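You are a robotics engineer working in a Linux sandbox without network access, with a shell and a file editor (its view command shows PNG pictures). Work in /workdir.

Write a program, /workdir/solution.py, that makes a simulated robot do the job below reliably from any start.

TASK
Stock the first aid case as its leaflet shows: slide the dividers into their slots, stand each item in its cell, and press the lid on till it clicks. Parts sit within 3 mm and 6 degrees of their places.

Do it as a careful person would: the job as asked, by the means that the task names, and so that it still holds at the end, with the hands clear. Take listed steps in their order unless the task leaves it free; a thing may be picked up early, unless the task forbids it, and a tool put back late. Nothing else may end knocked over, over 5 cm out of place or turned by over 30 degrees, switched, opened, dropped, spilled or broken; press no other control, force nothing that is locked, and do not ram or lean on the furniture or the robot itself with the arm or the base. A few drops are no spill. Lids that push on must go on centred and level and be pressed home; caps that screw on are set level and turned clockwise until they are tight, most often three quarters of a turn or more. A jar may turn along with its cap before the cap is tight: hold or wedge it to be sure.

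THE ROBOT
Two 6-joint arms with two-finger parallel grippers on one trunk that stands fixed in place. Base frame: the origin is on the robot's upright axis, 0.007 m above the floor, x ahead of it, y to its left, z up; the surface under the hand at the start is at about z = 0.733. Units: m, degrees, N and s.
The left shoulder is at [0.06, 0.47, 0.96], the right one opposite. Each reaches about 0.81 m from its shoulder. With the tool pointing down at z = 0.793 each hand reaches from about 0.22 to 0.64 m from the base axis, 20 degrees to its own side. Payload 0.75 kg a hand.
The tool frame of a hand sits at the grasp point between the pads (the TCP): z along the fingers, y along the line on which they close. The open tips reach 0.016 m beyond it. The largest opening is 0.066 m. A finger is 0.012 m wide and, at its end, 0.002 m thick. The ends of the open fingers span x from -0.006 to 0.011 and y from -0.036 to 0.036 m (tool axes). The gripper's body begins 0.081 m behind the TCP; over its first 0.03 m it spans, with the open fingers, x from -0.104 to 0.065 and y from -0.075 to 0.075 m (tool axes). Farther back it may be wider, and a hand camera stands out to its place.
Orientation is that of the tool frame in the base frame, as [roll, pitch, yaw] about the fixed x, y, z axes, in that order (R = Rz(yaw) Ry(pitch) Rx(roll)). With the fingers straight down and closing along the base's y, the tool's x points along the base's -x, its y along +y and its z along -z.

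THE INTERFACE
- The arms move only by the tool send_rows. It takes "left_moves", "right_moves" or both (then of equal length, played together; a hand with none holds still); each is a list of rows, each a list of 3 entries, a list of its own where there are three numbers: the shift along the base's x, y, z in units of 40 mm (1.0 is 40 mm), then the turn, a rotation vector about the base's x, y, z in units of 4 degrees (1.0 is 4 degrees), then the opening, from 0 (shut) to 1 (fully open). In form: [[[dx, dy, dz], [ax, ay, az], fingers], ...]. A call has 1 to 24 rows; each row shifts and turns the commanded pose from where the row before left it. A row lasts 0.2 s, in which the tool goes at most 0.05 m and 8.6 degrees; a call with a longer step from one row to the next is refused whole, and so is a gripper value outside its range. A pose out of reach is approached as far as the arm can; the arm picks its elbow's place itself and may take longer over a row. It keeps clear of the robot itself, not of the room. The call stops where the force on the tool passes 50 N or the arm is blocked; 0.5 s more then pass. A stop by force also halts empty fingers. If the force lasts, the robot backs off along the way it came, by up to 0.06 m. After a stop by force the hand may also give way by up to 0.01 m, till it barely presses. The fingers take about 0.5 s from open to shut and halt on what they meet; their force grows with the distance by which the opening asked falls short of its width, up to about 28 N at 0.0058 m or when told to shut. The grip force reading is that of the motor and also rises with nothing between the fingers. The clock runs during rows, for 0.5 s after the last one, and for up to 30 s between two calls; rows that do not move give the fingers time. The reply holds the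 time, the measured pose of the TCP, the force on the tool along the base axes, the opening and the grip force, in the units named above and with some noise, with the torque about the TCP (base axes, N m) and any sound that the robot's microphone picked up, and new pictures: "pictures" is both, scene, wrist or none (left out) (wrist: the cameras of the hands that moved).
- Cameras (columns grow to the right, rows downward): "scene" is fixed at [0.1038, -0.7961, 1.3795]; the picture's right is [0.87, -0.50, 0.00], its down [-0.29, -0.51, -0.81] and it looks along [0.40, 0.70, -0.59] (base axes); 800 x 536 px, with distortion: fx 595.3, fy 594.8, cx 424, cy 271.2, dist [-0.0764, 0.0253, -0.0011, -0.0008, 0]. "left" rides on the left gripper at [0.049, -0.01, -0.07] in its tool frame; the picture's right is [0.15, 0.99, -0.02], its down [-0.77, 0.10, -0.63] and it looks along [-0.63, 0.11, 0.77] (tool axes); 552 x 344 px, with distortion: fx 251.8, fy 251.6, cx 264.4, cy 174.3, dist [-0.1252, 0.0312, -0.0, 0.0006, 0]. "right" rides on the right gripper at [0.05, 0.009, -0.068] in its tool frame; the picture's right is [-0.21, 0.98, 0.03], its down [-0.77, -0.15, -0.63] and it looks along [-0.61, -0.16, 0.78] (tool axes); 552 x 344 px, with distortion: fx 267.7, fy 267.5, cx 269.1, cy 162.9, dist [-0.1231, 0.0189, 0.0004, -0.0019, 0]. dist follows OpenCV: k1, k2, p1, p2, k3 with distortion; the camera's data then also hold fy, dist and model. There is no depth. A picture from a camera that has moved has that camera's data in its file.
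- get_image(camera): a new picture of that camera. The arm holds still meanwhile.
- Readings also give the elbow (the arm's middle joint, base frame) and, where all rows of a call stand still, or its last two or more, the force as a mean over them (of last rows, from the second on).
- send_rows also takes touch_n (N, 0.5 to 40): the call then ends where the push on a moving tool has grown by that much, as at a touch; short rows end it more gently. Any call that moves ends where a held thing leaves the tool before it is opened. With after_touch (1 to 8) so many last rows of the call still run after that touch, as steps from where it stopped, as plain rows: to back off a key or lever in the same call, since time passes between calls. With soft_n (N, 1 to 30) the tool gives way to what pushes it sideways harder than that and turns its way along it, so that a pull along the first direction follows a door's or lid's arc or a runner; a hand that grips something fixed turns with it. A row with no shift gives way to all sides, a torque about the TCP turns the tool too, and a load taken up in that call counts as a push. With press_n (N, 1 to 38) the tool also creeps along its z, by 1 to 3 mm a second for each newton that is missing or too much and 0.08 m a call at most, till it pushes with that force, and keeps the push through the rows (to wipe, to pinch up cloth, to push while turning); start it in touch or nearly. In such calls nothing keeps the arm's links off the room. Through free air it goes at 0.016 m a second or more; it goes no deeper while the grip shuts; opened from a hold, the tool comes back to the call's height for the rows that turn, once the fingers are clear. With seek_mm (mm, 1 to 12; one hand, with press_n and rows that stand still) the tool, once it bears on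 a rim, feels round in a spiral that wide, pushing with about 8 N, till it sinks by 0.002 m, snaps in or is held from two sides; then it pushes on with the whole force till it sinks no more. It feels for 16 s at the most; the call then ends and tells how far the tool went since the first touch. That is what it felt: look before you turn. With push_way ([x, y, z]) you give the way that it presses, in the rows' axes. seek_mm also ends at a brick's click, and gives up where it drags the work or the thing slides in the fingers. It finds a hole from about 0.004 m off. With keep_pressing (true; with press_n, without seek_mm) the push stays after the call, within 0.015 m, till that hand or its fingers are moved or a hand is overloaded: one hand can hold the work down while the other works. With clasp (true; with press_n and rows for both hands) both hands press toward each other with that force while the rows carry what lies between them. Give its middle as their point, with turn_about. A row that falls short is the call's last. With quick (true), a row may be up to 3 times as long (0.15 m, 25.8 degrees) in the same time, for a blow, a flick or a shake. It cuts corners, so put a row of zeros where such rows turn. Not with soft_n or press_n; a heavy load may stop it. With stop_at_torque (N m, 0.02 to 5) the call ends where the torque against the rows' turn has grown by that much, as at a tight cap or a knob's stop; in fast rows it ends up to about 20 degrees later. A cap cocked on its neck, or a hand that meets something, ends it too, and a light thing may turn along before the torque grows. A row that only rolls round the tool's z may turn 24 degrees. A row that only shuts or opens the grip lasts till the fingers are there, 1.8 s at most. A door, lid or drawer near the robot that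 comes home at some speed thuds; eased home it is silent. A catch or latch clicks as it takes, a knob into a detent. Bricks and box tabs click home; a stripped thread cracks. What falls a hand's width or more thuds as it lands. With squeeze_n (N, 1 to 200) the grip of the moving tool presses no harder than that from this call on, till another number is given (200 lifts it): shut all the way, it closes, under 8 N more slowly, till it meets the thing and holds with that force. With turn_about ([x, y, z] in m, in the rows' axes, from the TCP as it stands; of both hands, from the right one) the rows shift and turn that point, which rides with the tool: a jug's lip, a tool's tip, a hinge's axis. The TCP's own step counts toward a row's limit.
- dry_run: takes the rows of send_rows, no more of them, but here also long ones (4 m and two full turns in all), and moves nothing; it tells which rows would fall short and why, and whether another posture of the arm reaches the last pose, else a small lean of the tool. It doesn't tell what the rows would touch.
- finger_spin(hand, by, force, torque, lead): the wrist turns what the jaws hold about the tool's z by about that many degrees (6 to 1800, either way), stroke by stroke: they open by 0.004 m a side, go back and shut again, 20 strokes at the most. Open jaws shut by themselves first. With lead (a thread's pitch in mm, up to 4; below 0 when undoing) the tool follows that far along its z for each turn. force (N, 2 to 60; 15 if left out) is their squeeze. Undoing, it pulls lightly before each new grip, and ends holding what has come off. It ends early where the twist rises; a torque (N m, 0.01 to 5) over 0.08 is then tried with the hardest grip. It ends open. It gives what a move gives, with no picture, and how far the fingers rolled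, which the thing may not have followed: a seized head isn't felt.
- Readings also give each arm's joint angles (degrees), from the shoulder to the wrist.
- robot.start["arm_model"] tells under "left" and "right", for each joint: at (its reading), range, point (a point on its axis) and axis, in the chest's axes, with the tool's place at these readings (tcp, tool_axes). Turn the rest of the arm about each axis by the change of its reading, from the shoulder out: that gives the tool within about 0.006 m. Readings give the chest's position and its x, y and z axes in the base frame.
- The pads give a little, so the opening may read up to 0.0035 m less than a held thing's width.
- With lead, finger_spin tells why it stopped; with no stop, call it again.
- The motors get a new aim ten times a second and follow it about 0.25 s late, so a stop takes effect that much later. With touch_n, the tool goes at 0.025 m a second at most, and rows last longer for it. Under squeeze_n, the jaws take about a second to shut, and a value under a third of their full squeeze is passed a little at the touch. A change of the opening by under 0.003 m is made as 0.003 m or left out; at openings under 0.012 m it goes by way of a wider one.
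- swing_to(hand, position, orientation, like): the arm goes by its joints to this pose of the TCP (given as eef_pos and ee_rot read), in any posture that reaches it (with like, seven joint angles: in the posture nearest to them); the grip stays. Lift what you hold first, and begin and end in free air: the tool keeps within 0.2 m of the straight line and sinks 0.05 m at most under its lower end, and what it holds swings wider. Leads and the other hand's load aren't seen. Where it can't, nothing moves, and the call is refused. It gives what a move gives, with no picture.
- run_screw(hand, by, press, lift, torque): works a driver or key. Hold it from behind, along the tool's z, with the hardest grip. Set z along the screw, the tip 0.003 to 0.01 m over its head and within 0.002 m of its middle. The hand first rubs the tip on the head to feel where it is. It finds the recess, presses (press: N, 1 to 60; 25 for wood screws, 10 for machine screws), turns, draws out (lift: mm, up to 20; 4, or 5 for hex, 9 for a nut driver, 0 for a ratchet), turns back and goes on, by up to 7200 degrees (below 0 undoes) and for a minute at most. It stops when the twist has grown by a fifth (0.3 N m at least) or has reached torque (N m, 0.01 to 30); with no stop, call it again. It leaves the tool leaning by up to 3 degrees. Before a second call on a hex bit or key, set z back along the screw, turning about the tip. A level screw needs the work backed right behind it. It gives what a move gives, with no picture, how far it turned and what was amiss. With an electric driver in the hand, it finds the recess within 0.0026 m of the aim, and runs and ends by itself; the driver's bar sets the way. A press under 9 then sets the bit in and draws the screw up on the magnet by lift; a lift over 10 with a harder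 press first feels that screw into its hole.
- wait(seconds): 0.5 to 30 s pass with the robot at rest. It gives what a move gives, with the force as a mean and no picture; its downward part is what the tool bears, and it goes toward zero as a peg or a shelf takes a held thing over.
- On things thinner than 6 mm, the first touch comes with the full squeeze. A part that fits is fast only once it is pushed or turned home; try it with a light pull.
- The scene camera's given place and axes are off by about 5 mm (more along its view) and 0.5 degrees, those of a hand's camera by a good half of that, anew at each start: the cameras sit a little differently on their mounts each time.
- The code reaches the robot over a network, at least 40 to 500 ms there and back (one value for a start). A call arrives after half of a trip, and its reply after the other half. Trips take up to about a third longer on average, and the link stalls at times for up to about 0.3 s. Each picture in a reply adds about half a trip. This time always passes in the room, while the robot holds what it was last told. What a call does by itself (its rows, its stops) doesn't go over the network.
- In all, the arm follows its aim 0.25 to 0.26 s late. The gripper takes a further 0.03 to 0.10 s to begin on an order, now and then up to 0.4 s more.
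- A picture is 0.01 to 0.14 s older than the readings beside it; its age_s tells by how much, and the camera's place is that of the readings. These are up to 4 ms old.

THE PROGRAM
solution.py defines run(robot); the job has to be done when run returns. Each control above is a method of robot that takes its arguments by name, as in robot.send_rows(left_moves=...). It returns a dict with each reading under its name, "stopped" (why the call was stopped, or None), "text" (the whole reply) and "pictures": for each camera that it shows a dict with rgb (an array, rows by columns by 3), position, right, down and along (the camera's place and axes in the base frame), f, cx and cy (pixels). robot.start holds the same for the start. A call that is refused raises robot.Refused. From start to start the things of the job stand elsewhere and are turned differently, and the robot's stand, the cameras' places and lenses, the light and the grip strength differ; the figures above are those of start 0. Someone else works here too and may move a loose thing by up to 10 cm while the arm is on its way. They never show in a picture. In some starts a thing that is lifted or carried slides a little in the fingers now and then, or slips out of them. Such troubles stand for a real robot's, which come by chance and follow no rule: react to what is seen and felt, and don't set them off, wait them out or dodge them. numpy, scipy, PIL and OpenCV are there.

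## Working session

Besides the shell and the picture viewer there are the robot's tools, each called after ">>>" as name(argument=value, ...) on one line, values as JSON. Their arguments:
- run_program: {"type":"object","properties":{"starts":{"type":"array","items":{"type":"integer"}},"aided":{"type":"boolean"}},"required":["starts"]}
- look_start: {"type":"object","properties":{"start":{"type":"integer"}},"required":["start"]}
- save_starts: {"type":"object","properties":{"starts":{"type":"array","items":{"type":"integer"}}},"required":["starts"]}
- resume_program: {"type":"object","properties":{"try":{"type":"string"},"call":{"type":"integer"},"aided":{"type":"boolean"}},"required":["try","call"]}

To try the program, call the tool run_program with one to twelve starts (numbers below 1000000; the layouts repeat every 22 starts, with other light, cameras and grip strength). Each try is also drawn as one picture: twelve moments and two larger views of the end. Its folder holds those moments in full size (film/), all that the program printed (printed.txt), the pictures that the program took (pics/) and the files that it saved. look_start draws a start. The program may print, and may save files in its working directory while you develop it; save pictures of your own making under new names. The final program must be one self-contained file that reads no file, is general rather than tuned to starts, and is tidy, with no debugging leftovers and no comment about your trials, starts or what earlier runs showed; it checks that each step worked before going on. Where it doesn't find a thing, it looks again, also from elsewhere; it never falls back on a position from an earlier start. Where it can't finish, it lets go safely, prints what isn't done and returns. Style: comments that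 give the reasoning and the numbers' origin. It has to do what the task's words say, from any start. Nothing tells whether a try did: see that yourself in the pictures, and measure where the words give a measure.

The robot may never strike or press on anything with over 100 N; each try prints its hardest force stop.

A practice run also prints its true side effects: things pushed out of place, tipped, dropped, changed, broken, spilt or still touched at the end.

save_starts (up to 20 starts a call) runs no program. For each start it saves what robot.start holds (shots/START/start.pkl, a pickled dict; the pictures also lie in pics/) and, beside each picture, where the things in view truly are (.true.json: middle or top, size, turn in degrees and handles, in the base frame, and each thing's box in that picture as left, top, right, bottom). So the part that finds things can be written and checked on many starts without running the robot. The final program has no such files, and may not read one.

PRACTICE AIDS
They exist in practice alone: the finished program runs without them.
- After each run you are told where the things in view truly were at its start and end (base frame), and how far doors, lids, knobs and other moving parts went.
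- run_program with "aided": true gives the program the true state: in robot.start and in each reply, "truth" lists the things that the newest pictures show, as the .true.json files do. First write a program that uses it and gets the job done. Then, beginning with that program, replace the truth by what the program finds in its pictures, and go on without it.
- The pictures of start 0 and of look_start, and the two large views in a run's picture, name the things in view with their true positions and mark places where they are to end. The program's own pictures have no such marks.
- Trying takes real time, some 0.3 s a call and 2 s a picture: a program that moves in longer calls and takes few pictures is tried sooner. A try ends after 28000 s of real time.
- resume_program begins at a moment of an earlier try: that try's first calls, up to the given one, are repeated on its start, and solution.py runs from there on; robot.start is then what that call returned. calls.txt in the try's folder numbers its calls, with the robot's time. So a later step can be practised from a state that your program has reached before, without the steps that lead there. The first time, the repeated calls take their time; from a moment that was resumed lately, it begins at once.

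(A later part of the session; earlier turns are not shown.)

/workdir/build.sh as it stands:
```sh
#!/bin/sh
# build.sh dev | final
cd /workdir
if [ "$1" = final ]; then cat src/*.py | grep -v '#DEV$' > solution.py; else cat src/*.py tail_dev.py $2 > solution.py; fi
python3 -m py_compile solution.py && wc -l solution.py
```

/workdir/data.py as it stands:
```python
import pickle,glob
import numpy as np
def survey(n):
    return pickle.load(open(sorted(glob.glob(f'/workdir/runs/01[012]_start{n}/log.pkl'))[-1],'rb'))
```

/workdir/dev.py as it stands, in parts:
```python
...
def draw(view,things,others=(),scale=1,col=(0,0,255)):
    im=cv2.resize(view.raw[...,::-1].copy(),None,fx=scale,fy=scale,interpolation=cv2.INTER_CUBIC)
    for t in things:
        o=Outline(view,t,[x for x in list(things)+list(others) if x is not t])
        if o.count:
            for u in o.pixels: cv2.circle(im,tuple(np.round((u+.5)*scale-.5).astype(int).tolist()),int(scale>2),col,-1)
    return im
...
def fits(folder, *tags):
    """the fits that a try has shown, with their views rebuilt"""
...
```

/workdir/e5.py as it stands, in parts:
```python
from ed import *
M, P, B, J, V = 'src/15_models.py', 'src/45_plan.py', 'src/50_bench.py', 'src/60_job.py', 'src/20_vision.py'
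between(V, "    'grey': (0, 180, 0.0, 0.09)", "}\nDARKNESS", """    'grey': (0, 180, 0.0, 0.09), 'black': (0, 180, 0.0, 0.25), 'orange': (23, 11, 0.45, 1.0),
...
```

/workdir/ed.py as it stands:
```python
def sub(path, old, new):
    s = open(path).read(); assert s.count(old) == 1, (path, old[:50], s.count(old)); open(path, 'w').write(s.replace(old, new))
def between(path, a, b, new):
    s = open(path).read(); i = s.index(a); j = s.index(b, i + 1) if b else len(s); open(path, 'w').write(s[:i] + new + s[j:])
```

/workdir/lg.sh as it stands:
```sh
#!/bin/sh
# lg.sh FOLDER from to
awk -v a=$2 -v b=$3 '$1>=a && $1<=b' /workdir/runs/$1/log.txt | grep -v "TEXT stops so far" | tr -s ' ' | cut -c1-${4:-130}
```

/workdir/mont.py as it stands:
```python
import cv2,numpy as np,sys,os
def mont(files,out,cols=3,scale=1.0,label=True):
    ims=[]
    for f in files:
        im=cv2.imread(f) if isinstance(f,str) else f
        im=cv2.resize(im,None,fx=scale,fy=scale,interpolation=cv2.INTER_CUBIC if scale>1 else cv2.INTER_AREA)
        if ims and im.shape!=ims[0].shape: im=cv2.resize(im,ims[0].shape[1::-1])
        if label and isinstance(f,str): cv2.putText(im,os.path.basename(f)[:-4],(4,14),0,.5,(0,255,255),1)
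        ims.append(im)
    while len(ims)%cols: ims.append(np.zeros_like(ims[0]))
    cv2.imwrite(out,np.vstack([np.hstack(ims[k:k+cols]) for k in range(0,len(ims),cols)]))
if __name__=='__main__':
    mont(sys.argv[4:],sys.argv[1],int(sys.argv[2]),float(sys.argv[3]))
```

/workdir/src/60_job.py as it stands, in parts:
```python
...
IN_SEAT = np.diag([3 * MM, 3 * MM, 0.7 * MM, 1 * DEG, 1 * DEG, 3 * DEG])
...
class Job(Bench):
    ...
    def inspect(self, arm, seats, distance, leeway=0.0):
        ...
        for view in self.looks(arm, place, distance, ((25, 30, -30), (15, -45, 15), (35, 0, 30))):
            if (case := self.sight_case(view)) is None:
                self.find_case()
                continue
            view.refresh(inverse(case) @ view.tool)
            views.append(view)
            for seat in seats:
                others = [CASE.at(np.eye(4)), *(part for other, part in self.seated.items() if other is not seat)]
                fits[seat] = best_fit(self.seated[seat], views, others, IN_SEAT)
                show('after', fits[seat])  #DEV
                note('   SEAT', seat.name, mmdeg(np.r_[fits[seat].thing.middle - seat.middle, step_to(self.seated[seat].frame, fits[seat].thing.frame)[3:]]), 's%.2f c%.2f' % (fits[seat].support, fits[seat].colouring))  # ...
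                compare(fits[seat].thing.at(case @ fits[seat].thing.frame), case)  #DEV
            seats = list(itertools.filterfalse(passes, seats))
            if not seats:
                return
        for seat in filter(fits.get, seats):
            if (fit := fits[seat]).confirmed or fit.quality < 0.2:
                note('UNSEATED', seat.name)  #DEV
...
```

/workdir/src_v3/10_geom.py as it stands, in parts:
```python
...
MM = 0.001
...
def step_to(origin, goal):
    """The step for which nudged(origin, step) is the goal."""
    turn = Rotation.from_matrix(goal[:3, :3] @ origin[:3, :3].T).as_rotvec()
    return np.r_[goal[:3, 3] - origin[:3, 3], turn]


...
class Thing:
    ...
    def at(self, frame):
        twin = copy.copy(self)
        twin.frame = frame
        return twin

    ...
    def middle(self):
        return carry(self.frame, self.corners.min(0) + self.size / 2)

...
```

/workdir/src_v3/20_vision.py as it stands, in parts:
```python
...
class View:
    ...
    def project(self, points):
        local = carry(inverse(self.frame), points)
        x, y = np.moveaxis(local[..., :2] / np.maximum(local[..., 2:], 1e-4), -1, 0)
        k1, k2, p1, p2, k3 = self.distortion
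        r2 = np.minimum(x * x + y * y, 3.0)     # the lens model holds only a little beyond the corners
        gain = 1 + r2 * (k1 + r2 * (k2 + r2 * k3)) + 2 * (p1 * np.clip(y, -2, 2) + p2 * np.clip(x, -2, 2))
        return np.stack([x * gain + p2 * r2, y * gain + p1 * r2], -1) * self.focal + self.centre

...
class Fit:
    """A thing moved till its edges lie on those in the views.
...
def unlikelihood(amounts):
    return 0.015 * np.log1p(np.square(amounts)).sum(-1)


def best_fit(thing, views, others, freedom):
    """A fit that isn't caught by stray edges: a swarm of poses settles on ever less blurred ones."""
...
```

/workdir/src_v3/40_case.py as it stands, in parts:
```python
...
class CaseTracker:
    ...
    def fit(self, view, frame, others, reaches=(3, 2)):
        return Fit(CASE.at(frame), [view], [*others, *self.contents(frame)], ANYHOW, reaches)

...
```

```bash
cd /workdir && ./lg.sh 055_start176 424 490 170 | grep -v "truth\|fit after\|surprise\|SEAT [^a]" | head -110; python3 tq.py 055_start176 12 26 2>/dev/null
```

```text
424 fit case (412.6 4.1 732.7 y-38.9 t0.7) s0.74 c0.92 n297
424 SEAT alcohol wipe box [-3.5 -0.2 -0.3 -1. -0.2 7.7] s0.58 c0.85
425 fit case (411.2 4.0 732.3 y-38.9 t0.6) s0.79 c0.98 n326
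425 SEAT alcohol wipe box [-4.5 -0.3 -0.5 -0.6 -0.3 4.5] s0.61 c0.84
425 UNSEATED alcohol wipe box
425 MISHAP the alcohol wipe box has shifted in its cell
425 CHECKPOINT 2 cpu 4
425 take alcohol wipe box right (517.5 -36.7 738.0 y-34.3 t0.6) cost 0.5 tip [ 0. 0. 48.] axis [ 8.7 25.8 -96.2]
428 fit before (521.6 -38.1 738.7 y-39.3 t0.5) s0.89 c0.98 n58
428 shift [ 4.1 -1.3 0.7 0.2 -0. -5. ]
430 fit before (522.3 -37.9 738.4 y-39.8 t0.5) s0.86 c0.99 n95
430 shift [ 0.7 0.1 -0.3 0. 0. -0.5]
431 feel [ 0.5 0.1 -1. 0.1 0.1 -0.2]
433 gap 47.0 6.9
435 lower [-0.6 4.1 4.7 0.5 -0.2 0.5]
436 settle [-0.8 3.8 4.3 0.6 -0.2 0.3]
437 settle [ 0.1 3.6 2.4 0.9 -0.3 0.3]
438 settle [-0.2 2.7 3.8 0.5 -0.1 0.2]
439 settle [-0.4 2.3 2.6 0.5 -0.3 0.1]
439 weight -0.05
442 fit case (413.5 6.9 733.9 y-38.5 t1.4) s0.67 c0.92 n237
442 SEAT alcohol wipe box [ 1. -0.3 0.1 -0.1 0.4 -6.4] s0.87 c0.95
443 fit case (412.4 6.1 732.8 y-38.5 t0.6) s0.65 c0.93 n191
443 SEAT alcohol wipe box [ 1.1 -0.2 -0.4 -0.2 -0.1 -6.7] s0.89 c0.92
444 fit case (414.7 5.8 729.4 y-38.5 t2.3) s0.70 c0.93 n296
444 SEAT alcohol wipe box [ 1. -0.1 -0.3 -0.2 0. -6.8] s0.88 c0.95
444 UNSEATED alcohol wipe box
444 CHECKPOINT 2 cpu 5
444 station (401.0 5.1 732.2 y51.5 t0.0) room [30. 37.5 46.9 60. 72.1 88.3 93. 77.7 63. 52.1 40.5 33. 27.4]
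444 take alcohol wipe box right (523.5 -38.2 737.9 y134.7 t0.2) cost 0.7 tip [ 0. 0. 48.] axis [ -8.7 -25.8 -96.2]
445 fit before (524.3 -38.1 738.7 y-45.8 t0.2) s0.88 c0.96 n93
445 shift [ 0.8 0.2 0.8 0.3 -0.2 -0.5]
447 fit before (524.2 -37.4 737.9 y-46.0 t0.2) s0.80 c0.96 n120
447 shift [-0.1 0.7 -0.8 0.1 0.1 -0.2]
448 feel [-0.3 -0.7 -1.7 -0.3 0.1 -0.1]
450 gap 46.6 6.3
452 lower [ 1.6 -0.7 4.6 0.2 -0.3 -0. ]
453 settle [ 1.4 0. 3.9 0. -0.5 -0.1]
454 settle [ 1.2 0.4 3.6 0.2 -0.5 -0.1]
455 settle [ 0.5 0.2 3.5 0. -0.5 -0. ]
456 settle [ 0.9 0.2 4. 0.2 -0.3 0.1]
456 weight 0.16
459 fit case (413.3 6.7 733.5 y-38.5 t0.7) s0.72 c0.93 n221
459 SEAT alcohol wipe box [ 0.5 0.7 0.2 -0.2 -0.1 -1.2] s0.91 c0.98
460 fit case (412.6 6.8 733.4 y-38.6 t0.1) s0.65 c0.94 n195
460 SEAT alcohol wipe box [ 0.4 1.2 -0.7 -0.3 -0.4 -1.1] s0.89 c0.96
460 CHECKPOINT 1 cpu 8
462 fit case (412.2 4.3 732.2 y-38.4 t0.2) s0.76 c0.92 n309
462 SEAT alcohol wipe box [-0.5 0.8 0.1 -0.1 -0.2 -1.7] s0.67 c0.92
463 fit case (412.8 4.7 731.6 y-38.4 t0.9) s0.76 c0.95 n288
463 SEAT alcohol wipe box [ 0.1 1.1 0. 0. -0.6 -1. ] s0.77 c0.94
463 take lid right (517.2 -309.5 734.4 y91.5 t0.0) cost 2.5 tip [ 0. -2.1 68.2] axis [ 0. -17.4 -98.5]
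466 fit before (517.9 -309.5 734.9 y91.7 t0.2) s0.80 c1.00 n181
466 shift [0.7 0. 0.5 0.2 0.1 0.2]
468 fit before (517.1 -310.4 735.7 y91.5 t0.1) s0.89 c1.00 n136
468 shift [-0.8 -0.9 0.8 -0.2 0.1 -0.2]
469 feel [ 0. 0.1 -0.1 -0. -0. 0.2]
471 gap 15.9 33.0
473 fit held (411.4 -51.0 837.8 y141.9 t3.4) s0.84 c0.99 n123
473 in hand [ 0.3 -0.7 -0.1 -0.1 -0.2 0.1]
473 fit case (416.8 4.7 729.3 y-38.5 t3.2) s0.77 c1.00 n104
474 fit held (413.6 3.9 826.0 y141.6 t4.0) s0.88 c0.98 n122
474 in hand [-0.1 -0.1 0. -0. -0. -0. ]
474 fit near (413.5 5.1 731.8 y-38.5 t0.5) s0.71 c1.00 n169
476 feel [ 0.9 -1.1 -1.9 -0. -0.1 -0.1]
477 feel [-0.5 0. 0.3 0.1 -0.1 0.1]
478 feel [-1.1 -1. -2.2 -0.5 0.2 0.1]
479 settle [-0.1 0.2 -0.2 -0. 0.1 0.3]
479 lid [-2.1 2.4 10.9 -2.9 -1.7 0.3] [ 0.7 1.3 -0.8]
480 feel [ 1. -1.1 0.1 -0.3 -0. -0.4]
480 lid [ 0. -1.2 10.2 -2.7 -1.4 -0.4] [-10.1 -14.8 -4.2]
481 feel [ 0.6 -1.2 1.8 0.1 0.1 0. ]
481 lid [ 0.5 -1.1 0.8 -0. -0.2 0. ] [-11. -16. -2.2]
482 feel [ 0.7 2.1 4.3 0.3 -0.4 0. ]
482 lid [ 0.5 -2.8 0.3 -0.4 0.1 0. ] [7.1 9.2 7.9]
483 press 12 [-0.8 -2. 11.3] [409.7 7.6 842.1]
484 TEXT heard: snap
484 press 22 [-1.4 -1.7 18.6] [409.5 6.9 840.5]
485 weight 2.65
490 TEXT taken
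490 FINAL ela[-0.7,-2.0]
12 r 7 [ 5  5 37] [44.4 69.2 33.  -3.6 59.8 85.3] err [-0.2 -2.3  0.1 -0.7] tau [-0.6  2.5  0.8 -0.4] 45.9 
13 r 10 [  0  -9 -42] [44.6 70.1 33.6 -4.7 58.1 90.3] err [-0.7 -0.1  0.8 -1.3] tau [ 0.5 -5.4 -3.  -0.4] 46.6 
14 r 6 [0 0 0] [44.5 70.  34.  -4.7 57.7 90.5] err [-0.6  0.1  0.4 -1. ] tau [ 0.7 -5.4 -3.  -0.4] 46.6 
15 r 6 [0 0 0] [44.4 70.  34.4 -4.6 57.  90.5] err [-0.5  0.1  0.  -0.3] tau [ 0.7 -2.4  0.   1. ] 47.0 
16 r 6 [0 0 0] [44.4 70.1 33.8 -4.7 58.  90.5] err [-0.5 -0.   0.6 -1.3] tau [-0.3 -2.4  0.6  1.8] 46.6 
17 r 6 [0 0 0] [44.5 69.9 34.5 -4.9 57.3 90.7] err [-0.6  0.2 -0.1 -0.6] tau [ 0.4 -4.3 -2.7 -0.6] 46.6 
18 r 1 [0 0 0] [44.1 70.2 34.8 -4.7 57.2 90.5] err [-0.2 -0.1 -0.4 -0.4] tau [-0.8  1.   2.8  2.2] 54.8 
19 r 7 [ 3  3 64] [44.1 67.5 32.7 -4.1 62.  89.9] err [-0.4 -2.5 -0.  -0.8] tau [ 0.2  3.5  0.9 -0.8] 54.8 
20 r 15 [-31 -53  16] [30.6 67.2 32.8 32.8 82.5  3.1] err [-0.2 -1.1 -1.6  1.3] tau [-1.7  0.3 -3.8 -4.9] 65.9 
21 r 12 [-15  66  15] [41.8 63.8 33.1 16.  70.7 66.1] err [-0.2 -1.5 -1.1  0.4] tau [-1.1  1.1 -1.7 -2.4] 65.9 
22 r 19 [ -6 -48 -32] [ 47.1  65.7  30.1  -9.8  83.  -22.4] err [ 0.2  0.7 -2.2  1.4] tau [-0.5 -2.1 -1.9 -0.8] 65.9 
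23 r 14 [45  8 22] [ 43.   60.1  41.7  -5.   61.2 -90.1] err [ 0.3 -2.  -0.2 -0.5] tau [ 0.2  0.5 -2.8 -2.7] 65.9 
24 r 4 [ -4  33 -18] [ 45.7  66.5  29.7  -6.   66.6 -87. ] err [ 0.2  0.1 -1.1 -0. ] tau [-1.   1.8  4.1  3.5] 54.8 
25 r 6 [  0  -2 -41] [ 45.6  68.5  32.8  -6.   61.4 -86.4] err [ 0.2  0.1 -0.6 -0.1] tau [ 0.6 -2.7 -1.8 -0.5] 54.8 
26 r 5 [  0   1 -21] [ 45.6  70.2  33.6  -6.1  58.9 -86. ] err [ 0.2  0.1 -0.8  0. ] tau [ 0.4 -2.4 -1.7 -0.5] 54.8 
```

```bash
cd /workdir; cat > t.py <<'EOF'
from dev import *
F=[f for f in fits('055_start176','after') if 'wipe' in f.name and f.call<=425]
f=F[-1]; ims=[]
for v in f.views:
    c=v.project(f.thing.middle[None])[0]
    for t in (f.thing,f.thing.at(f.guess)):
        im=draw(v,[t],f.others,scale=5); x,y=(c*5).astype(int); im=cv2.copyMakeBorder(im,200,200,200,200,0); ims.append(im[y:y+400,x:x+400])
cv2.imwrite('m.jpg',np.vstack([np.hstack(ims[::2]),np.hstack(ims[1::2])]))
for g in F:
    a=Fit(g.thing.at(g.guess),g.views,g.others,IN_SEAT*.2,(2,2)); b=best_fit(g.thing.at(g.guess),g.views,g.others,IN_SEAT)
    print(len(g.views),[(x.thing.place/MM,round(x.support,2),round(x.merit,2),round(x.colouring,2),x.count) for x in (a,b)])
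EOF
python3 t.py
```

```text
1 [(array([112.3 ,  35.46,   6.  ]), np.float64(0.72), np.float64(0.44), np.float64(0.93), 32), (array([108.8 ,  34.26,   5.77]), np.float64(0.59), np.float64(0.34), np.float64(0.92), 33)]
2 [(array([112.33,  35.52,   6.  ]), np.float64(0.73), np.float64(0.45), np.float64(0.91), 33), (array([109.14,  34.39,   5.75]), np.float64(0.58), np.float64(0.35), np.float64(0.85), 35)]
3 [(array([112.38,  35.7 ,   5.99]), np.float64(0.78), np.float64(0.44), np.float64(0.91), 57), (array([108.12,  34.55,   5.52]), np.float64(0.61), np.float64(0.29), np.float64(0.84), 58)]
```

View /workdir/m.jpg

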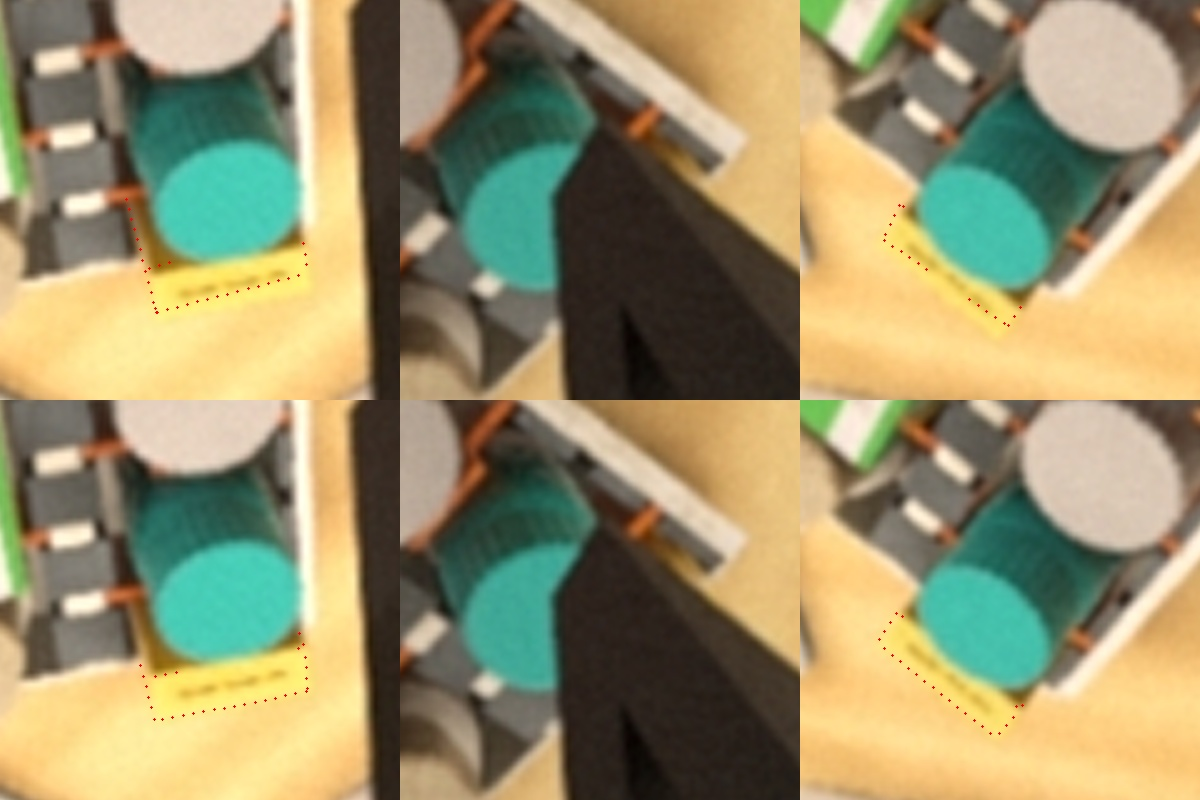

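```bash
cd /workdir && cat > t_short.py <<'EOF'
from dev import *
np.set_printoptions(precision=1)
n=0;wins=0
for fo in sorted(f.split('/')[1] for a in sys.argv[1:] for f in glob.glob(f'runs/{a}*/fits.pkl')):
    for g in fits(fo,'after'):
        if np.linalg.norm(g.thing.middle-g.thing.at(g.guess).middle)<1.5*MM or 'elastic' in g.name: continue
        old=Fit(g.thing,g.views,g.others,IN_SEAT*.01,(2,)); om=old.merit-unlikelihood(step_to(g.guess,g.thing.frame)/np.diag(IN_SEAT))
        a=Fit(g.thing.at(g.guess),g.views,g.others,IN_SEAT,(2,2)); n+=1
        d=np.linalg.norm(a.thing.middle-g.thing.middle)/MM
        if a.merit>om and d>.6:
            m=g.thing.at(g.guess).middle
            print(fo,g.call,g.name,len(g.views),'old',(g.thing.middle-m)/MM,'%.2f'%om,'new',(a.thing.middle-m)/MM,'%.2f'%a.merit)
print(n)
EOF
timeout 570 python3 t_short.py 055 054 053 051 049 2>&1 | tail -40
```

```text
049_start177 304 exam glove box 1 old [ 1.8 -0.9 -1. ] 0.49 new [ 0.3 -0.6 -0.4] 0.60
049_start177 484 eye wash bottle 1 old [-0.7  1.5 -0. ] 0.46 new [-0.8 -0.  -0.3] 0.49
051_start179 414 cotton ball jar 1 old [1.2 0.9 0.5] 0.49 new [0.7 0.  0.1] 0.54
051_start179 464 alcohol wipe box 1 old [-1.4  0.5  0.6] 0.77 new [-1.4  0.1  0.1] 0.82
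051_start180 612 eye wash bottle 1 old [ 1.1  1.6 -0.2] 0.47 new [ 0.9  0.7 -0. ] 0.47
051_start209 598 cold spray can 1 old [-1.2  1.3 -0. ] 0.51 new [-0.6  0.1 -0.5] 0.53
051_start209 599 cold spray can 2 old [-1.   1.1 -0.8] 0.60 new [-0.4  0.1 -0.8] 0.62
053_start192 200 divider 1 old [-1.2  1.  -0. ] 0.49 new [-0.  1.  0.] 0.53
053_start196 442 cold spray can 1 old [ 1.6 -1.2 -0.3] 0.56 new [-0.1  0.3 -0.1] 0.60
053_start196 443 cold spray can 2 old [ 1.5 -1.4 -0.4] 0.52 new [ 0.2  0.2 -0.5] 0.61
053_start196 444 cold spray can 3 old [ 1.3 -0.8 -0.9] 0.53 new [ 0.1  0.3 -0.9] 0.61
054_start176 452 alcohol wipe box 1 old [-5.4 -2.5 -0.4] 0.23 new [ 0.2 -2.1 -0.1] 0.39
054_start176 453 alcohol wipe box 2 old [-5.4 -2.5 -0.4] 0.23 new [ 0.2 -2.1 -0.1] 0.39
054_start176 454 alcohol wipe box 3 old [-5.4 -2.6 -0.2] 0.24 new [ 0.3 -2.1  0.1] 0.35
054_start176 551 cold spray can 1 old [ 2.4 -1.  -0.1] 0.51 new [ 2.3 -0.3 -0.2] 0.54
054_start176 553 cold spray can 3 old [ 3.5 -0.8 -0.9] 0.61 new [ 3.   0.  -0.7] 0.63
054_start176 582 alcohol wipe box 1 old [-4.  -0.7 -0.2] 0.33 new [-0.7  0.2 -0. ] 0.35
054_start176 583 alcohol wipe box 2 old [-4.  -0.7 -0.2] 0.33 new [-0.7  0.2 -0. ] 0.35
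054_start198 361 cotton ball jar 1 old [-1.9 -0.4 -0.1] 0.41 new [-1.2  0.2  0. ] 0.42
054_start198 398 cold spray can 2 old [-1.3 -0.1 -1.2] 0.61 new [-0.6 -0.5 -1.4] 0.62
054_start199 300 exam glove box 1 old [ 1.5  0.2 -0.8] 0.47 new [-0.   0.5 -0.2] 0.58
055_start176 423 alcohol wipe box 1 old [-3.8 -0.3 -0.2] 0.35 new [-0.2  0.6  0. ] 0.44
055_start176 424 alcohol wipe box 2 old [-3.5 -0.2 -0.3] 0.36 new [-0.1  0.8 -0. ] 0.45
055_start176 425 alcohol wipe box 3 old [-4.5 -0.3 -0.5] 0.29 new [ 0.   0.8 -0.1] 0.43
175
```

```bash
cd /workdir && python3 - <<'EOF'
from ed import *
sub('src/60_job.py', '''                fits[seat] = best_fit(self.seated[seat], views, others, IN_SEAT)
''', '''                close = Fit(self.seated[seat], views, others, IN_SEAT, (2, 2))      # print can't lead this astray
                fits[seat] = max(close, best_fit(self.seated[seat], views, others, IN_SEAT), key=lambda fit: fit.merit)
''')
EOF
./build.sh dev; awk 'length>120 && !/#DEV$/' src/*.py
```

```text
2287 solution.py
```

>>> run_program(starts=[160,300,301,302,303,304], aided=true)

```text
start 160: the program ran to its end; ended at 1154 s after 477 calls; force stops 0; side effects: none; picture: runs/056_start160/film.png
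truly, at the start (base frame, m): first aid case middle [0.481, 0.113, 0.76], turned -85.0 degrees; case divider middle [0.287, -0.081, 0.768], turned 71.0 degrees; case divider middle [0.282, -0.163, 0.768], turned 89.0 degrees; case divider middle [0.281, -0.243, 0.768], turned 98.0 degrees; case divider middle [0.28, -0.291, 0.768], turned 89.0 degrees; case divider middle [0.343, -0.122, 0.768], turned 88.0 degrees; case divider middle [0.328, -0.149, 0.768], turned 83.0 degrees; case divider middle [0.354, -0.242, 0.768], turned 91.0 degrees; case divider middle [0.345, -0.279, 0.768], turned 98.0 degrees; eye wash bottle middle [0.311, 0.333, 0.78], turned 130.0 degrees; burn gel jar middle [0.401, 0.532, 0.774], turned 97.0 degrees; bandage strip box middle [0.416, 0.316, 0.779], turned 78.0 degrees; gauze pad box middle [0.478, 0.524, 0.775], turned -95.0 degrees; elastic bandage middle [0.328, 0.416, 0.774]; exam glove box middle [0.478, 0.402, 0.777], turned -177.0 degrees; iodine bottle middle [0.337, 0.529, 0.781], turned -128.0 degrees
truly, at the end (base frame, m): first aid case middle [0.365, 0.043, 0.76], turned -3.0 degrees; case divider middle [0.317, 0.081, 0.77], turned 177.0 degrees; case divider middle [0.367, 0.079, 0.77], turned 177.0 degrees; case divider middle [0.466, 0.074, 0.77], turned -3.0 degrees; case divider middle [0.417, 0.076, 0.77], turned -3.0 degrees; case divider middle [0.363, 0.009, 0.77], turned 177.0 degrees; case divider middle [0.438, 0.005, 0.77], turned 177.0 degrees; case divider middle [0.338, 0.01, 0.77], turned 177.0 degrees; case divider middle [0.288, 0.012, 0.77], turned 177.0 degrees; eye wash bottle middle [0.263, 0.013, 0.782], turned 129.0 degrees; burn gel jar middle [0.314, 0.01, 0.776], turned 78.0 degrees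; bandage strip box middle [0.35, 0.008, 0.781], turned 177.0 degrees; gauze pad box middle [0.4, 0.005, 0.777], turned 177.0 degrees; elastic bandage middle [0.464, 0.003, 0.775]; exam glove box middle [0.279, 0.083, 0.779], turned 176.0 degrees; iodine bottle middle [0.343, 0.08, 0.783], turned -161.0 degrees
The case is stocked and its lid has clicked home.
calls 477 cpu 105

start 300: the program ran to its end; ended at 1459 s after 504 calls; force stops 0; side effects: none; picture: runs/056_start300/film.png
truly, at the start (base frame, m): first aid case middle [0.557, 0.079, 0.761], turned -120.0 degrees; case divider middle [0.329, -0.103, 0.768], turned 67.0 degrees; case divider middle [0.306, -0.174, 0.768], turned 76.0 degrees; case divider middle [0.291, -0.227, 0.768], turned 81.0 degrees; case divider middle [0.269, -0.307, 0.768], turned 70.0 degrees; case divider middle [0.38, -0.142, 0.768], turned 63.0 degrees; case divider middle [0.37, -0.163, 0.768], turned 55.0 degrees; case divider middle [0.372, -0.228, 0.768], turned 80.0 degrees; case divider middle [0.346, -0.325, 0.768], turned 73.0 degrees; eye wash bottle middle [0.539, 0.432, 0.78], turned 51.0 degrees; burn gel jar middle [0.525, 0.358, 0.774], turned 124.0 degrees; bandage strip box middle [0.521, 0.304, 0.779], turned -92.0 degrees; gauze pad box middle [0.606, 0.371, 0.775], turned 169.0 degrees; elastic bandage middle [0.445, 0.315, 0.773]; exam glove box middle [0.626, 0.457, 0.777], turned -135.0 degrees; iodine bottle middle [0.458, 0.47, 0.781], turned -27.0 degrees
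truly, at the end (base frame, m): first aid case middle [0.419, 0.013, 0.761], turned -12.0 degrees; case divider middle [0.378, 0.058, 0.77], turned -12.0 degrees; case divider middle [0.525, 0.026, 0.77], turned 168.0 degrees; case divider middle [0.338, -0.005, 0.77], turned 168.0 degrees; case divider middle [0.387, -0.016, 0.77], turned -12.0 degrees; case divider middle [0.485, -0.037, 0.77], turned 168.0 degrees; case divider middle [0.412, -0.021, 0.77], turned -12.0 degrees; case divider middle [0.426, 0.047, 0.77], turned 168.0 degrees; case divider middle [0.476, 0.036, 0.77], turned 168.0 degrees; eye wash bottle middle [0.314, 0.0, 0.782], turned 85.0 degrees; burn gel jar middle [0.363, -0.011, 0.776], turned 124.0 degrees; bandage strip box middle [0.399, -0.019, 0.781], turned -11.0 degrees; gauze pad box middle [0.448, -0.029, 0.777], turned 168.0 degrees; elastic bandage middle [0.508, -0.041, 0.775]; exam glove box middle [0.341, 0.068, 0.779], turned 168.0 degrees; iodine bottle middle [0.404, 0.052, 0.783], turned -55.0 degrees
Trying again, as the exam glove box has shifted in its cell.
The case is stocked and its lid has clicked home.
calls 504 cpu 115

start 301: the program ran to its end; ended at 1437 s after 575 calls; force stops 0; side effects: none; picture: runs/056_start301/film.png
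truly, at the start (base frame, m): first aid case middle [0.506, 0.132, 0.765], turned -84.0 degrees; case divider middle [0.377, -0.146, 0.773], turned 110.0 degrees; case divider middle [0.386, -0.188, 0.773], turned -56.0 degrees; case divider middle [0.407, -0.26, 0.773], turned 111.0 degrees; case divider middle [0.441, -0.312, 0.773], turned 122.0 degrees; case divider middle [0.436, -0.142, 0.773], turned 111.0 degrees; case divider middle [0.465, -0.206, 0.773], turned 112.0 degrees; case divider middle [0.475, -0.23, 0.773], turned 105.0 degrees; case divider middle [0.501, -0.327, 0.773], turned 93.0 degrees; eye wash bottle middle [0.24, 0.392, 0.785], turned -23.0 degrees; burn gel jar middle [0.32, 0.499, 0.779], turned 2.0 degrees; bandage strip box middle [0.43, 0.314, 0.784], turned 98.0 degrees; gauze pad box middle [0.397, 0.522, 0.78], turned 78.0 degrees; elastic bandage middle [0.265, 0.291, 0.778]; exam glove box middle [0.417, 0.426, 0.782], turned -68.0 degrees; iodine bottle middle [0.327, 0.356, 0.786], turned 68.0 degrees
truly, at the end (base frame, m): first aid case middle [0.34, 0.064, 0.765], turned -66.0 degrees; case divider middle [0.351, 0.124, 0.775], turned 114.0 degrees; case divider middle [0.299, 0.073, 0.775], turned -66.0 degrees; case divider middle [0.339, -0.019, 0.775], turned 114.0 degrees; case divider middle [0.309, 0.05, 0.775], turned 114.0 degrees; case divider middle [0.372, 0.079, 0.775], turned 114.0 degrees; case divider middle [0.277, 0.118, 0.775], turned 114.0 degrees; case divider middle [0.413, -0.013, 0.775], turned 114.0 degrees; case divider middle [0.393, 0.033, 0.775], turned 114.0 degrees; eye wash bottle middle [0.268, 0.141, 0.787], turned -89.0 degrees; burn gel jar middle [0.288, 0.094, 0.781], turned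 -70.0 degrees; bandage strip box middle [0.304, 0.062, 0.786], turned 114.0 degrees; gauze pad box middle [0.324, 0.014, 0.782], turned -66.0 degrees; elastic bandage middle [0.347, -0.042, 0.78]; exam glove box middle [0.337, 0.157, 0.784], turned -67.0 degrees; iodine bottle middle [0.362, 0.101, 0.788], turned 78.0 degrees
Trying again, as the eye wash bottle has shifted in its cell.
The case is stocked and its lid has clicked home.
calls 575 cpu 141

start 302: the program ran to its end; ended at 1486 s after 531 calls; force stops 0; side effects: none; picture: runs/056_start302/film.png
truly, at the start (base frame, m): first aid case middle [0.459, 0.116, 0.752], turned -80.0 degrees; case divider middle [0.368, -0.126, 0.759], turned 91.0 degrees; case divider middle [0.388, -0.233, 0.759], turned 109.0 degrees; case divider middle [0.399, -0.276, 0.759], turned 102.0 degrees; case divider middle [0.399, -0.323, 0.759], turned 108.0 degrees; case divider middle [0.437, -0.111, 0.759], turned 101.0 degrees; case divider middle [0.457, -0.219, 0.759], turned 91.0 degrees; case divider middle [0.459, -0.287, 0.759], turned 98.0 degrees; case divider middle [0.47, -0.339, 0.759], turned 101.0 degrees; eye wash bottle middle [0.361, 0.332, 0.771], turned 136.0 degrees; burn gel jar middle [0.256, 0.437, 0.765], turned -120.0 degrees; bandage strip box middle [0.445, 0.333, 0.77], turned -18.0 degrees; gauze pad box middle [0.406, 0.466, 0.766], turned 99.0 degrees; elastic bandage middle [0.345, 0.422, 0.764]; exam glove box middle [0.423, 0.393, 0.768], turned -168.0 degrees; iodine bottle middle [0.298, 0.363, 0.772], turned 55.0 degrees
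truly, at the end (base frame, m): first aid case middle [0.392, 0.046, 0.752], turned 12.0 degrees; case divider middle [0.335, 0.07, 0.761], turned -168.0 degrees; case divider middle [0.375, 0.006, 0.761], turned -168.0 degrees; case divider middle [0.482, 0.101, 0.761], turned -168.0 degrees; case divider middle [0.473, 0.028, 0.761], turned -168.0 degrees; case divider middle [0.384, 0.08, 0.761], turned -168.0 degrees; case divider middle [0.433, 0.091, 0.761], turned -168.0 degrees; case divider middle [0.4, 0.012, 0.761], turned -168.0 degrees; case divider middle [0.326, -0.004, 0.761], turned -168.0 degrees; eye wash bottle middle [0.302, -0.01, 0.773], turned 160.0 degrees; burn gel jar middle [0.35, 0.002, 0.767], turned 85.0 degrees; bandage strip box middle [0.386, 0.009, 0.772], turned 12.0 degrees; gauze pad box middle [0.437, 0.02, 0.768], turned 12.0 degrees; elastic bandage middle [0.497, 0.034, 0.766]; exam glove box middle [0.298, 0.062, 0.77], turned -168.0 degrees; iodine bottle middle [0.36, 0.076, 0.774], turned 83.0 degrees
Trying again, as the bandage strip box has shifted in its cell.
Trying again, as the lid is not where it was.
The case is stocked and its lid has clicked home.
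calls 531 cpu 127

start 303: the program ran to its end; ended at 1210 s after 502 calls; force stops 0; side effects: none; picture: runs/056_start303/film.png
truly, at the start (base frame, m): first aid case middle [0.539, -0.001, 0.753], turned -96.0 degrees; case divider middle [0.404, -0.168, 0.761], turned 74.0 degrees; case divider middle [0.349, -0.241, 0.761], turned 74.0 degrees; case divider middle [0.342, -0.272, 0.761], turned 56.0 degrees; case divider middle [0.304, -0.369, 0.761], turned 63.0 degrees; case divider middle [0.451, -0.202, 0.761], turned 66.0 degrees; case divider middle [0.413, -0.273, 0.761], turned 71.0 degrees; case divider middle [0.399, -0.319, 0.761], turned 66.0 degrees; case divider middle [0.37, -0.367, 0.761], turned 67.0 degrees; eye wash bottle middle [0.434, 0.297, 0.773], turned -100.0 degrees; burn gel jar middle [0.534, 0.242, 0.767], turned 105.0 degrees; bandage strip box middle [0.589, 0.212, 0.772], turned 94.0 degrees; gauze pad box middle [0.595, 0.278, 0.768], turned -28.0 degrees; elastic bandage middle [0.516, 0.318, 0.767]; exam glove box middle [0.598, 0.367, 0.77], turned -135.0 degrees; iodine bottle middle [0.442, 0.388, 0.774], turned 49.0 degrees
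truly, at the end (base frame, m): first aid case middle [0.368, 0.034, 0.753], turned 71.0 degrees; case divider middle [0.335, 0.046, 0.763], turned -109.0 degrees; case divider middle [0.426, 0.094, 0.763], turned -109.0 degrees; case divider middle [0.401, 0.023, 0.763], turned -108.0 degrees; case divider middle [0.367, 0.141, 0.763], turned 71.0 degrees; case divider middle [0.351, 0.093, 0.763], turned -109.0 degrees; case divider middle [0.377, -0.048, 0.763], turned -109.0 degrees; case divider middle [0.394, -0.001, 0.763], turned -109.0 degrees; case divider middle [0.319, -0.001, 0.763], turned -109.0 degrees; eye wash bottle middle [0.37, -0.071, 0.775], turned 168.0 degrees; burn gel jar middle [0.385, -0.025, 0.769], turned 13.0 degrees; bandage strip box middle [0.398, 0.013, 0.774], turned 71.0 degrees; gauze pad box middle [0.414, 0.059, 0.77], turned -109.0 degrees; elastic bandage middle [0.435, 0.12, 0.768]; exam glove box middle [0.307, -0.036, 0.772], turned 71.0 degrees; iodine bottle middle [0.327, 0.022, 0.776], turned -28.0 degrees
The case is stocked and its lid has clicked home.
calls 502 cpu 123

start 304: the program ran to its end; ended at 1195 s after 521 calls; force stops 0; side effects: none; picture: runs/056_start304/film.png
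truly, at the start (base frame, m): first aid case middle [0.498, 0.106, 0.767], turned -62.0 degrees; case divider middle [0.379, -0.151, 0.775], turned 102.0 degrees; case divider middle [0.403, -0.209, 0.775], turned 129.0 degrees; case divider middle [0.427, -0.291, 0.775], turned 111.0 degrees; case divider middle [0.444, -0.333, 0.775], turned 117.0 degrees; case divider middle [0.452, -0.155, 0.775], turned 119.0 degrees; case divider middle [0.459, -0.232, 0.775], turned 103.0 degrees; case divider middle [0.463, -0.258, 0.775], turned 98.0 degrees; case divider middle [0.524, -0.339, 0.775], turned 111.0 degrees; eye wash bottle middle [0.292, 0.314, 0.787], turned -23.0 degrees; burn gel jar middle [0.342, 0.498, 0.781], turned -1.0 degrees; bandage strip box middle [0.462, 0.318, 0.786], turned 46.0 degrees; gauze pad box middle [0.416, 0.51, 0.782], turned -106.0 degrees; elastic bandage middle [0.296, 0.469, 0.78]; exam glove box middle [0.441, 0.404, 0.784], turned 110.0 degrees; iodine bottle middle [0.347, 0.422, 0.788], turned -82.0 degrees
truly, at the end (base frame, m): first aid case middle [0.363, 0.042, 0.767], turned -69.0 degrees; case divider middle [0.396, 0.056, 0.777], turned 111.0 degrees; case divider middle [0.303, 0.1, 0.777], turned 112.0 degrees; case divider middle [0.322, 0.053, 0.777], turned 111.0 degrees; case divider middle [0.378, 0.102, 0.777], turned -69.0 degrees; case divider middle [0.433, -0.037, 0.777], turned 111.0 degrees; case divider middle [0.358, -0.04, 0.777], turned 111.0 degrees; case divider middle [0.331, 0.03, 0.777], turned 111.0 degrees; case divider middle [0.414, 0.009, 0.777], turned 111.0 degrees; eye wash bottle middle [0.294, 0.123, 0.789], turned -49.0 degrees; burn gel jar middle [0.313, 0.075, 0.783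], turned -56.0 degrees; bandage strip box middle [0.326, 0.042, 0.788], turned -68.0 degrees; gauze pad box middle [0.344, -0.005, 0.784], turned 111.0 degrees; elastic bandage middle [0.365, -0.062, 0.782]; exam glove box middle [0.364, 0.137, 0.786], turned 112.0 degrees; iodine bottle middle [0.386, 0.079, 0.79], turned -78.0 degrees
The case is stocked and its lid has clicked home.
calls 521 cpu 116
```

```bash
cd /workdir; python3 sm.py 056 2>&1 | cut -c1-140 | tail -60; python3 t_lidshift.py 056 2>&1 | tail; python3 t_lever.py 056; grep -h " lid \[\| press " runs/056*/log.txt | tr -s ' ' | cut -c1-70 | awk '{printf "%s | ", $0; if (NR%2==0) print ""}'
```

```text
  477 FINAL | 
== 056_start300
  275 SEAT elastic bandage [-1.1 2.6 -1.2 0.5 1.5 2.1] s0.58 c0.98 | elastic b l c3.0 L30
  314 UNSEATED iodine bottle | iodine bo l c0.5 L5
  430 surprise 7.6 | bandage s l c1.1 L10
  462 UNSEATED exam glove box | gauze pad l c2.0 L21
  462 MISHAP the exam glove box has shifted in its cell | gauze pad l c2.0 L21
  504 FINAL ela[-1.5,1.5] exa[-0.5,1.9] iod[2.0,-0.2] | 
== 056_start301
  461 LID FAILED | lid r c3.9 L25
  464 SEAT eye wash bottle [-0.3 5. 0. -0.5 1.3 0.1] s0.57 c0.96 | lid r c3.9 L25
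  464 SEAT burn gel jar [-2.2 4.2 -0.1 -0.1 0. -1.5] s0.78 c0.97 | lid r c3.9 L25
  464 SEAT bandage strip box [-2.1 2.3 0.2 -0.4 -0.2 -1.8] s0.89 c0.96 | lid r c3.9 L25
  464 SEAT gauze pad box [0.1 2.5 0.1 -0.5 -0.1 -1.3] s0.85 c0.75 | lid r c3.9 L25
  465 SEAT eye wash bottle [-0. 5. 0.3 -0.1 0.8 0.5] s0.57 c0.95 | lid r c3.9 L25
  465 SEAT burn gel jar [-2.1 4.2 -0.1 0.2 -0.1 -1.7] s0.75 c0.99 | lid r c3.9 L25
  465 SEAT bandage strip box [-2.7 2.1 0.3 -0.6 1. -2.4] s0.83 c0.95 | lid r c3.9 L25
  465 SEAT gauze pad box [-0.3 2.5 0.4 -0.1 0.2 -1.2] s0.89 c0.75 | lid r c3.9 L25
  466 SEAT eye wash bottle [-0.5 4.9 -0.1 -0.4 1.3 -0.7] s0.57 c0.94 | lid r c3.9 L25
  466 SEAT burn gel jar [-2.4 4. -0.2 -0.3 0.3 -2.1] s0.75 c0.98 | lid r c3.9 L25
  466 SEAT bandage strip box [-1.9 2.1 -0.6 -0.3 -0.2 -2.1] s0.85 c0.96 | lid r c3.9 L25
  466 SEAT gauze pad box [-0.3 2.4 0.3 -0.1 0.3 -1.2] s0.91 c0.76 | lid r c3.9 L25
  466 UNSEATED eye wash bottle | lid r c3.9 L25
  466 UNSEATED burn gel jar | lid r c3.9 L25
  466 UNSEATED bandage strip box | lid r c3.9 L25
  466 UNSEATED gauze pad box | lid r c3.9 L25
  466 MISHAP the eye wash bottle has shifted in its cell | lid r c3.9 L25
  466 SET DOWN (587.2 -173.8 748.3 y-71.3 t0.3) | lid r c3.9 L25
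  530 shift [8. 1.9 1.8 -0.3 -0.6 -0.1] | lid r c3.8 L25
  539 fit held s0.47 c0.98 n102 | lid r c3.8 L25
  539 in hand [-0.1 -2.4 4.3 -3. -1.7 -0.3 | lid r c3.8 L25
  540 fit held s0.47 c0.99 n99 | lid r c3.8 L25
  551 LID FAILED | lid r c3.8 L25
  575 FINAL ela[-0.5,-2.1] | 
== 056_start302
  303 fit held s0.49 c0.94 n142 | iodine bo l c0.6 L0
  459 LID FAILED | lid r c4.7 L22
  463 SEAT bandage strip box [-0.6 3.4 0.1 0.1 -0.9 -0.5] s0.81 c0.92 | lid r c4.7 L22
  465 UNSEATED bandage strip box | lid r c4.7 L22
  465 MISHAP the bandage strip box has shifted in its cell | lid r c4.7 L22
  465 SET DOWN (586.7 -201.8 736.1 y101.4 t0.2) | lid r c4.7 L22
  489 SEAT elastic bandage [-0.5 2.1 -0.9 0.1 0.8 1.1] s0.62 c0.92 | bandage s l c-1.7 L5
  494 fit before s0.31 c0.87 n180 | lid r c4.8 L25
  494 MISHAP the lid is not where it was | lid r c4.8 L25
  494 SEARCH ['lid'] [571.3 -159.9 870.3] | lid r c4.8 L25
  515 in hand [-6.8 0.8 0.3 0.6 5.3 1.6 | lid r c6.3 L36
  531 FINAL | 
== 056_start303
  288 SEAT elastic bandage [-1.3 -1.8 -0.6 0.6 0.5 0.4] s0.66 c0.98 | elastic b l c0.5 L0
  290 UNSEATED elastic bandage | elastic b l c0.5 L0
  418 SEAT burn gel jar [-1.9 -1.5 -0.4 -0.3 0.1 -1.6] s0.74 c0.87 | burn gel  l c1.0 L10
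  419 UNSEATED burn gel jar | burn gel  l c1.0 L10
  502 FINAL ban[2.3,-0.1] ela[3.1,-0.4] | 
== 056_start304
  258 SEAT elastic bandage [-1.3 -1.5 -1.4 0.6 1.1 3.7] s0.68 c0.95 | elastic b l c1.9 L15
  360 UNSEATED alcohol wipe box | alcohol w l c2.3 L25
  377 SEAT alcohol wipe box [0.7 -2.2 -0.1 -0.1 0.4 -0.2] s0.91 c0.99 | alcohol w r c-1.8 L10
  379 UNSEATED alcohol wipe box | alcohol w r c-1.8 L10
  478 UNSEATED gauze pad box | gauze pad l c0.6 L5
  521 FINAL ela[-2.5,-1.2] | 
056_start160 case 0.0 mean (-0.0,0.1) most iod (-0.0,1.0) end gau 1.7 fails 0
056_start300 case 0.3 mean (-0.1,-0.2) most iod (-0.3,0.7) end ela 2.2 fails 0
056_start301 case 0.2 mean (0.6,0.3) most exa (1.9,-0.4) end ela 2.4 fails 2
056_start302 case 0.0 mean (-0.1,0.0) most ban (-1.0,0.2) end ban 1.1 fails 1
056_start303 case 0.0 mean (0.0,-0.1) most ela (0.3,-0.9) end ela 2.6 fails 0
056_start304 case 0.0 mean (-0.1,-0.1) most ela (-0.4,-0.9) end ela 2.7 fails 0
0.519 056_start304 r [44 65 43] [1.1, 0.5, 1.4, 0.1, 2.0, 4.8] 17
0.522 056_start303 r [46 65 44] [1.2, 0.8, -0.3, 0.7, 1.6, 4.1] 14
0.530 056_start301 r [47 61 45] [2.5, 1.8, 5.3, 6.0, 11.4, 12.9] 17
0.534 056_start301 r [48 60 45] [0.5, -0.2, 0.5, -0.2, 2.8, 5.0] 18
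0.538 056_start160 r [49 57 54] [0.4, -1.3, -0.2, 0.2, 2.7, 4.5] 18
0.547 056_start302 r [51 55 49] [9.5] 9
0.549 056_start300 r [53 51 60] [0.6, 1.2, 1.5, -0.2, 2.5, 4.3] 21
0.570 056_start302 r [60 42 67] [1.0, 0.2, 2.2, 1.4, 4.9, 6.9] 22
466 lid [ 3.6 2.7 10.9 -2.9 1.6 -0.1] [0.6 0.8 0.3] | 467 lid [-0. -0.7 10.2 -2.9 1.3 0.1] [ -8.2 -14.6 -3.7] | 
468 lid [-0.4 -0.7 1.7 -0.1 -0. 0.3] [ -8.5 -16.4 -0.2] | 469 lid [-0.5 -1.4 0.5 -0.2 0.3 0.6] [0.3 2.2 6. ] | 
470 press 12 [-1.4 -3.4 11.7] [361.3 40. 849.8] | 471 press 22 [-2.4 -2.1 19.3] [361.6 39.4 848.7] | 
492 lid [ 2.5 2.4 12.5 -2.9 1.5 -0.2] [1.3 1.3 1.6] | 493 lid [-1.1 -1.2 9.9 -2.7 1.5 0.3] [ -9.7 -16.6 -1.9] | 
494 lid [-1.9 -1. 1.5 -0. 0.2 0.5] [-11.4 -18. 0.5] | 495 lid [-1.4 -1.1 0.4 -0. 0.4 0.4] [0.1 1.1 5.9] | 
496 press 12 [-3.6 -6.4 13.7] [416.1 15. 850.7] | 497 press 22 [-4.6 -8.4 20.7] [416.4 14.6 850.5] | 
498 press 29 [-5. -8.7 26.5] [416. 14.3 848.6] | 458 lid [ 1.4 0.3 17.5 3.4 2.1 -0.6] [1.6 1.3 7.5] | 
459 lid [-2.1 2.9 16.1 3.3 2. -0.2] [ -7.2 -14.5 5.7] | 460 lid [-2.4 7.8 10.5 0.8 1. -0.6] [ -5.5 -12.2 6.1] | 
461 lid [-2.7 11.3 9.1 1.7 1.5 -0.6] [3.9 2.8 9.4] | 548 lid [-3.9 -1.9 16.8 -3.4 -2.1 -0.6] [-0.3 -2.6 5.9] | 
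549 lid [-0.8 -6.6 14.1 -3.4 -2. -0.6] [ -5.7 -14.2 1.7] | 550 lid [ 1.1 -7. 5.2 -0.7 -0.7 -0.2] [ -5.5 -14.6 3.5] | 
551 lid [ 1.8 -7.6 4.9 -1. -1.1 -0.3] [ 5.9 8.9 10.3] | 563 lid [-3.2 3.4 11.5 -2.8 -1.6 0. ] [1.3 1.5 2.8] | 
564 lid [ 0.7 -2. 9.9 -2.9 -1.6 -0.1] [ -6.3 -13. -0.6] | 565 lid [ 1.9 -1.7 1.8 -0. -0.2 -0.3] [ -8.1 -16. 2.1] | 
566 lid [ 2.2 -2.1 1. -0.4 -0.4 -0.3] [ 1.7 4.4 11.2] | 567 press 12 [-1.6 -3.7 14.5] [334. 67.6 853.2] | 
568 press 22 [-1. -1.7 21.7] [334. 67.7 853.1] | 569 press 29 [ 0.5 1.4 28.6] [334. 67.7 852.9] | 
570 press 34 [ 0.3 -0.6 32.9] [334.1 67.1 851.2] | 520 lid [ 1.9 1.5 13.3 -3.1 1.7 0.1] [1.4 1.7 1.9] | 
521 lid [-0.5 -3.8 11.5 -3.3 1.5 0.1] [ -7.2 -17.2 -1.6] | 522 lid [-1.6 -4.9 3.9 -0.6 0.2 -0.2] [ -8.8 -20.2 0.6] | 
523 lid [-0.6 -4.1 2.9 -1.2 0.2 -0.2] [ 7.8 19.7 -3.4] | 524 press 12 [ -4. -13.2 11.6] [390.5 47.9 837.9] | 
525 press 22 [ 2.6 6.5 21.1] [391. 47.5 836.8] | 490 lid [-2.8 2.1 10.8 -3. -1.6 -0.1] [-2.5 -3.8 1.5] | 
491 lid [ 1.5 -1.3 10.8 -2.9 -1.5 0. ] [ -7.4 -11.2 -1.6] | 492 lid [ 1.9 -0.6 0.6 -0.1 -0.2 0.1] [ -8. -10.2 -0.4] | 
493 lid [ 2.6 -0.8 0.1 -0.1 -0.5 0. ] [0.4 1. 6.2] | 494 press 12 [-3.2 -3.6 12.8] [367.4 36.7 847.7] | 
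495 press 22 [ 2. 1.9 23.5] [367.3 36.4 847.3] | 496 press 29 [-3.3 -4.2 26.6] [367.1 36.3 847.1] | 
497 press 34 [ 4.3 3.1 33. ] [367.4 36.2 846.2] | 512 lid [-2.6 3.4 12.4 -2.9 -1.5 -0. ] [0.7 0.1 2.5] | 
513 lid [ 0.5 -0.6 10.2 -2.8 -1.4 -0. ] [ -7.3 -13.1 -0.7] | 514 lid [ 0.7 -1.2 1. -0.1 -0. -0.1] [ -8.7 -14.2 3.5] | 
515 lid [ 0.9 -1.3 0.8 -0.1 -0.1 -0.1] [-1.1 -0.5 8.7] | 516 press 12 [ 0.6 0.4 13.4] [365.8 40.5 860.8] | 
```

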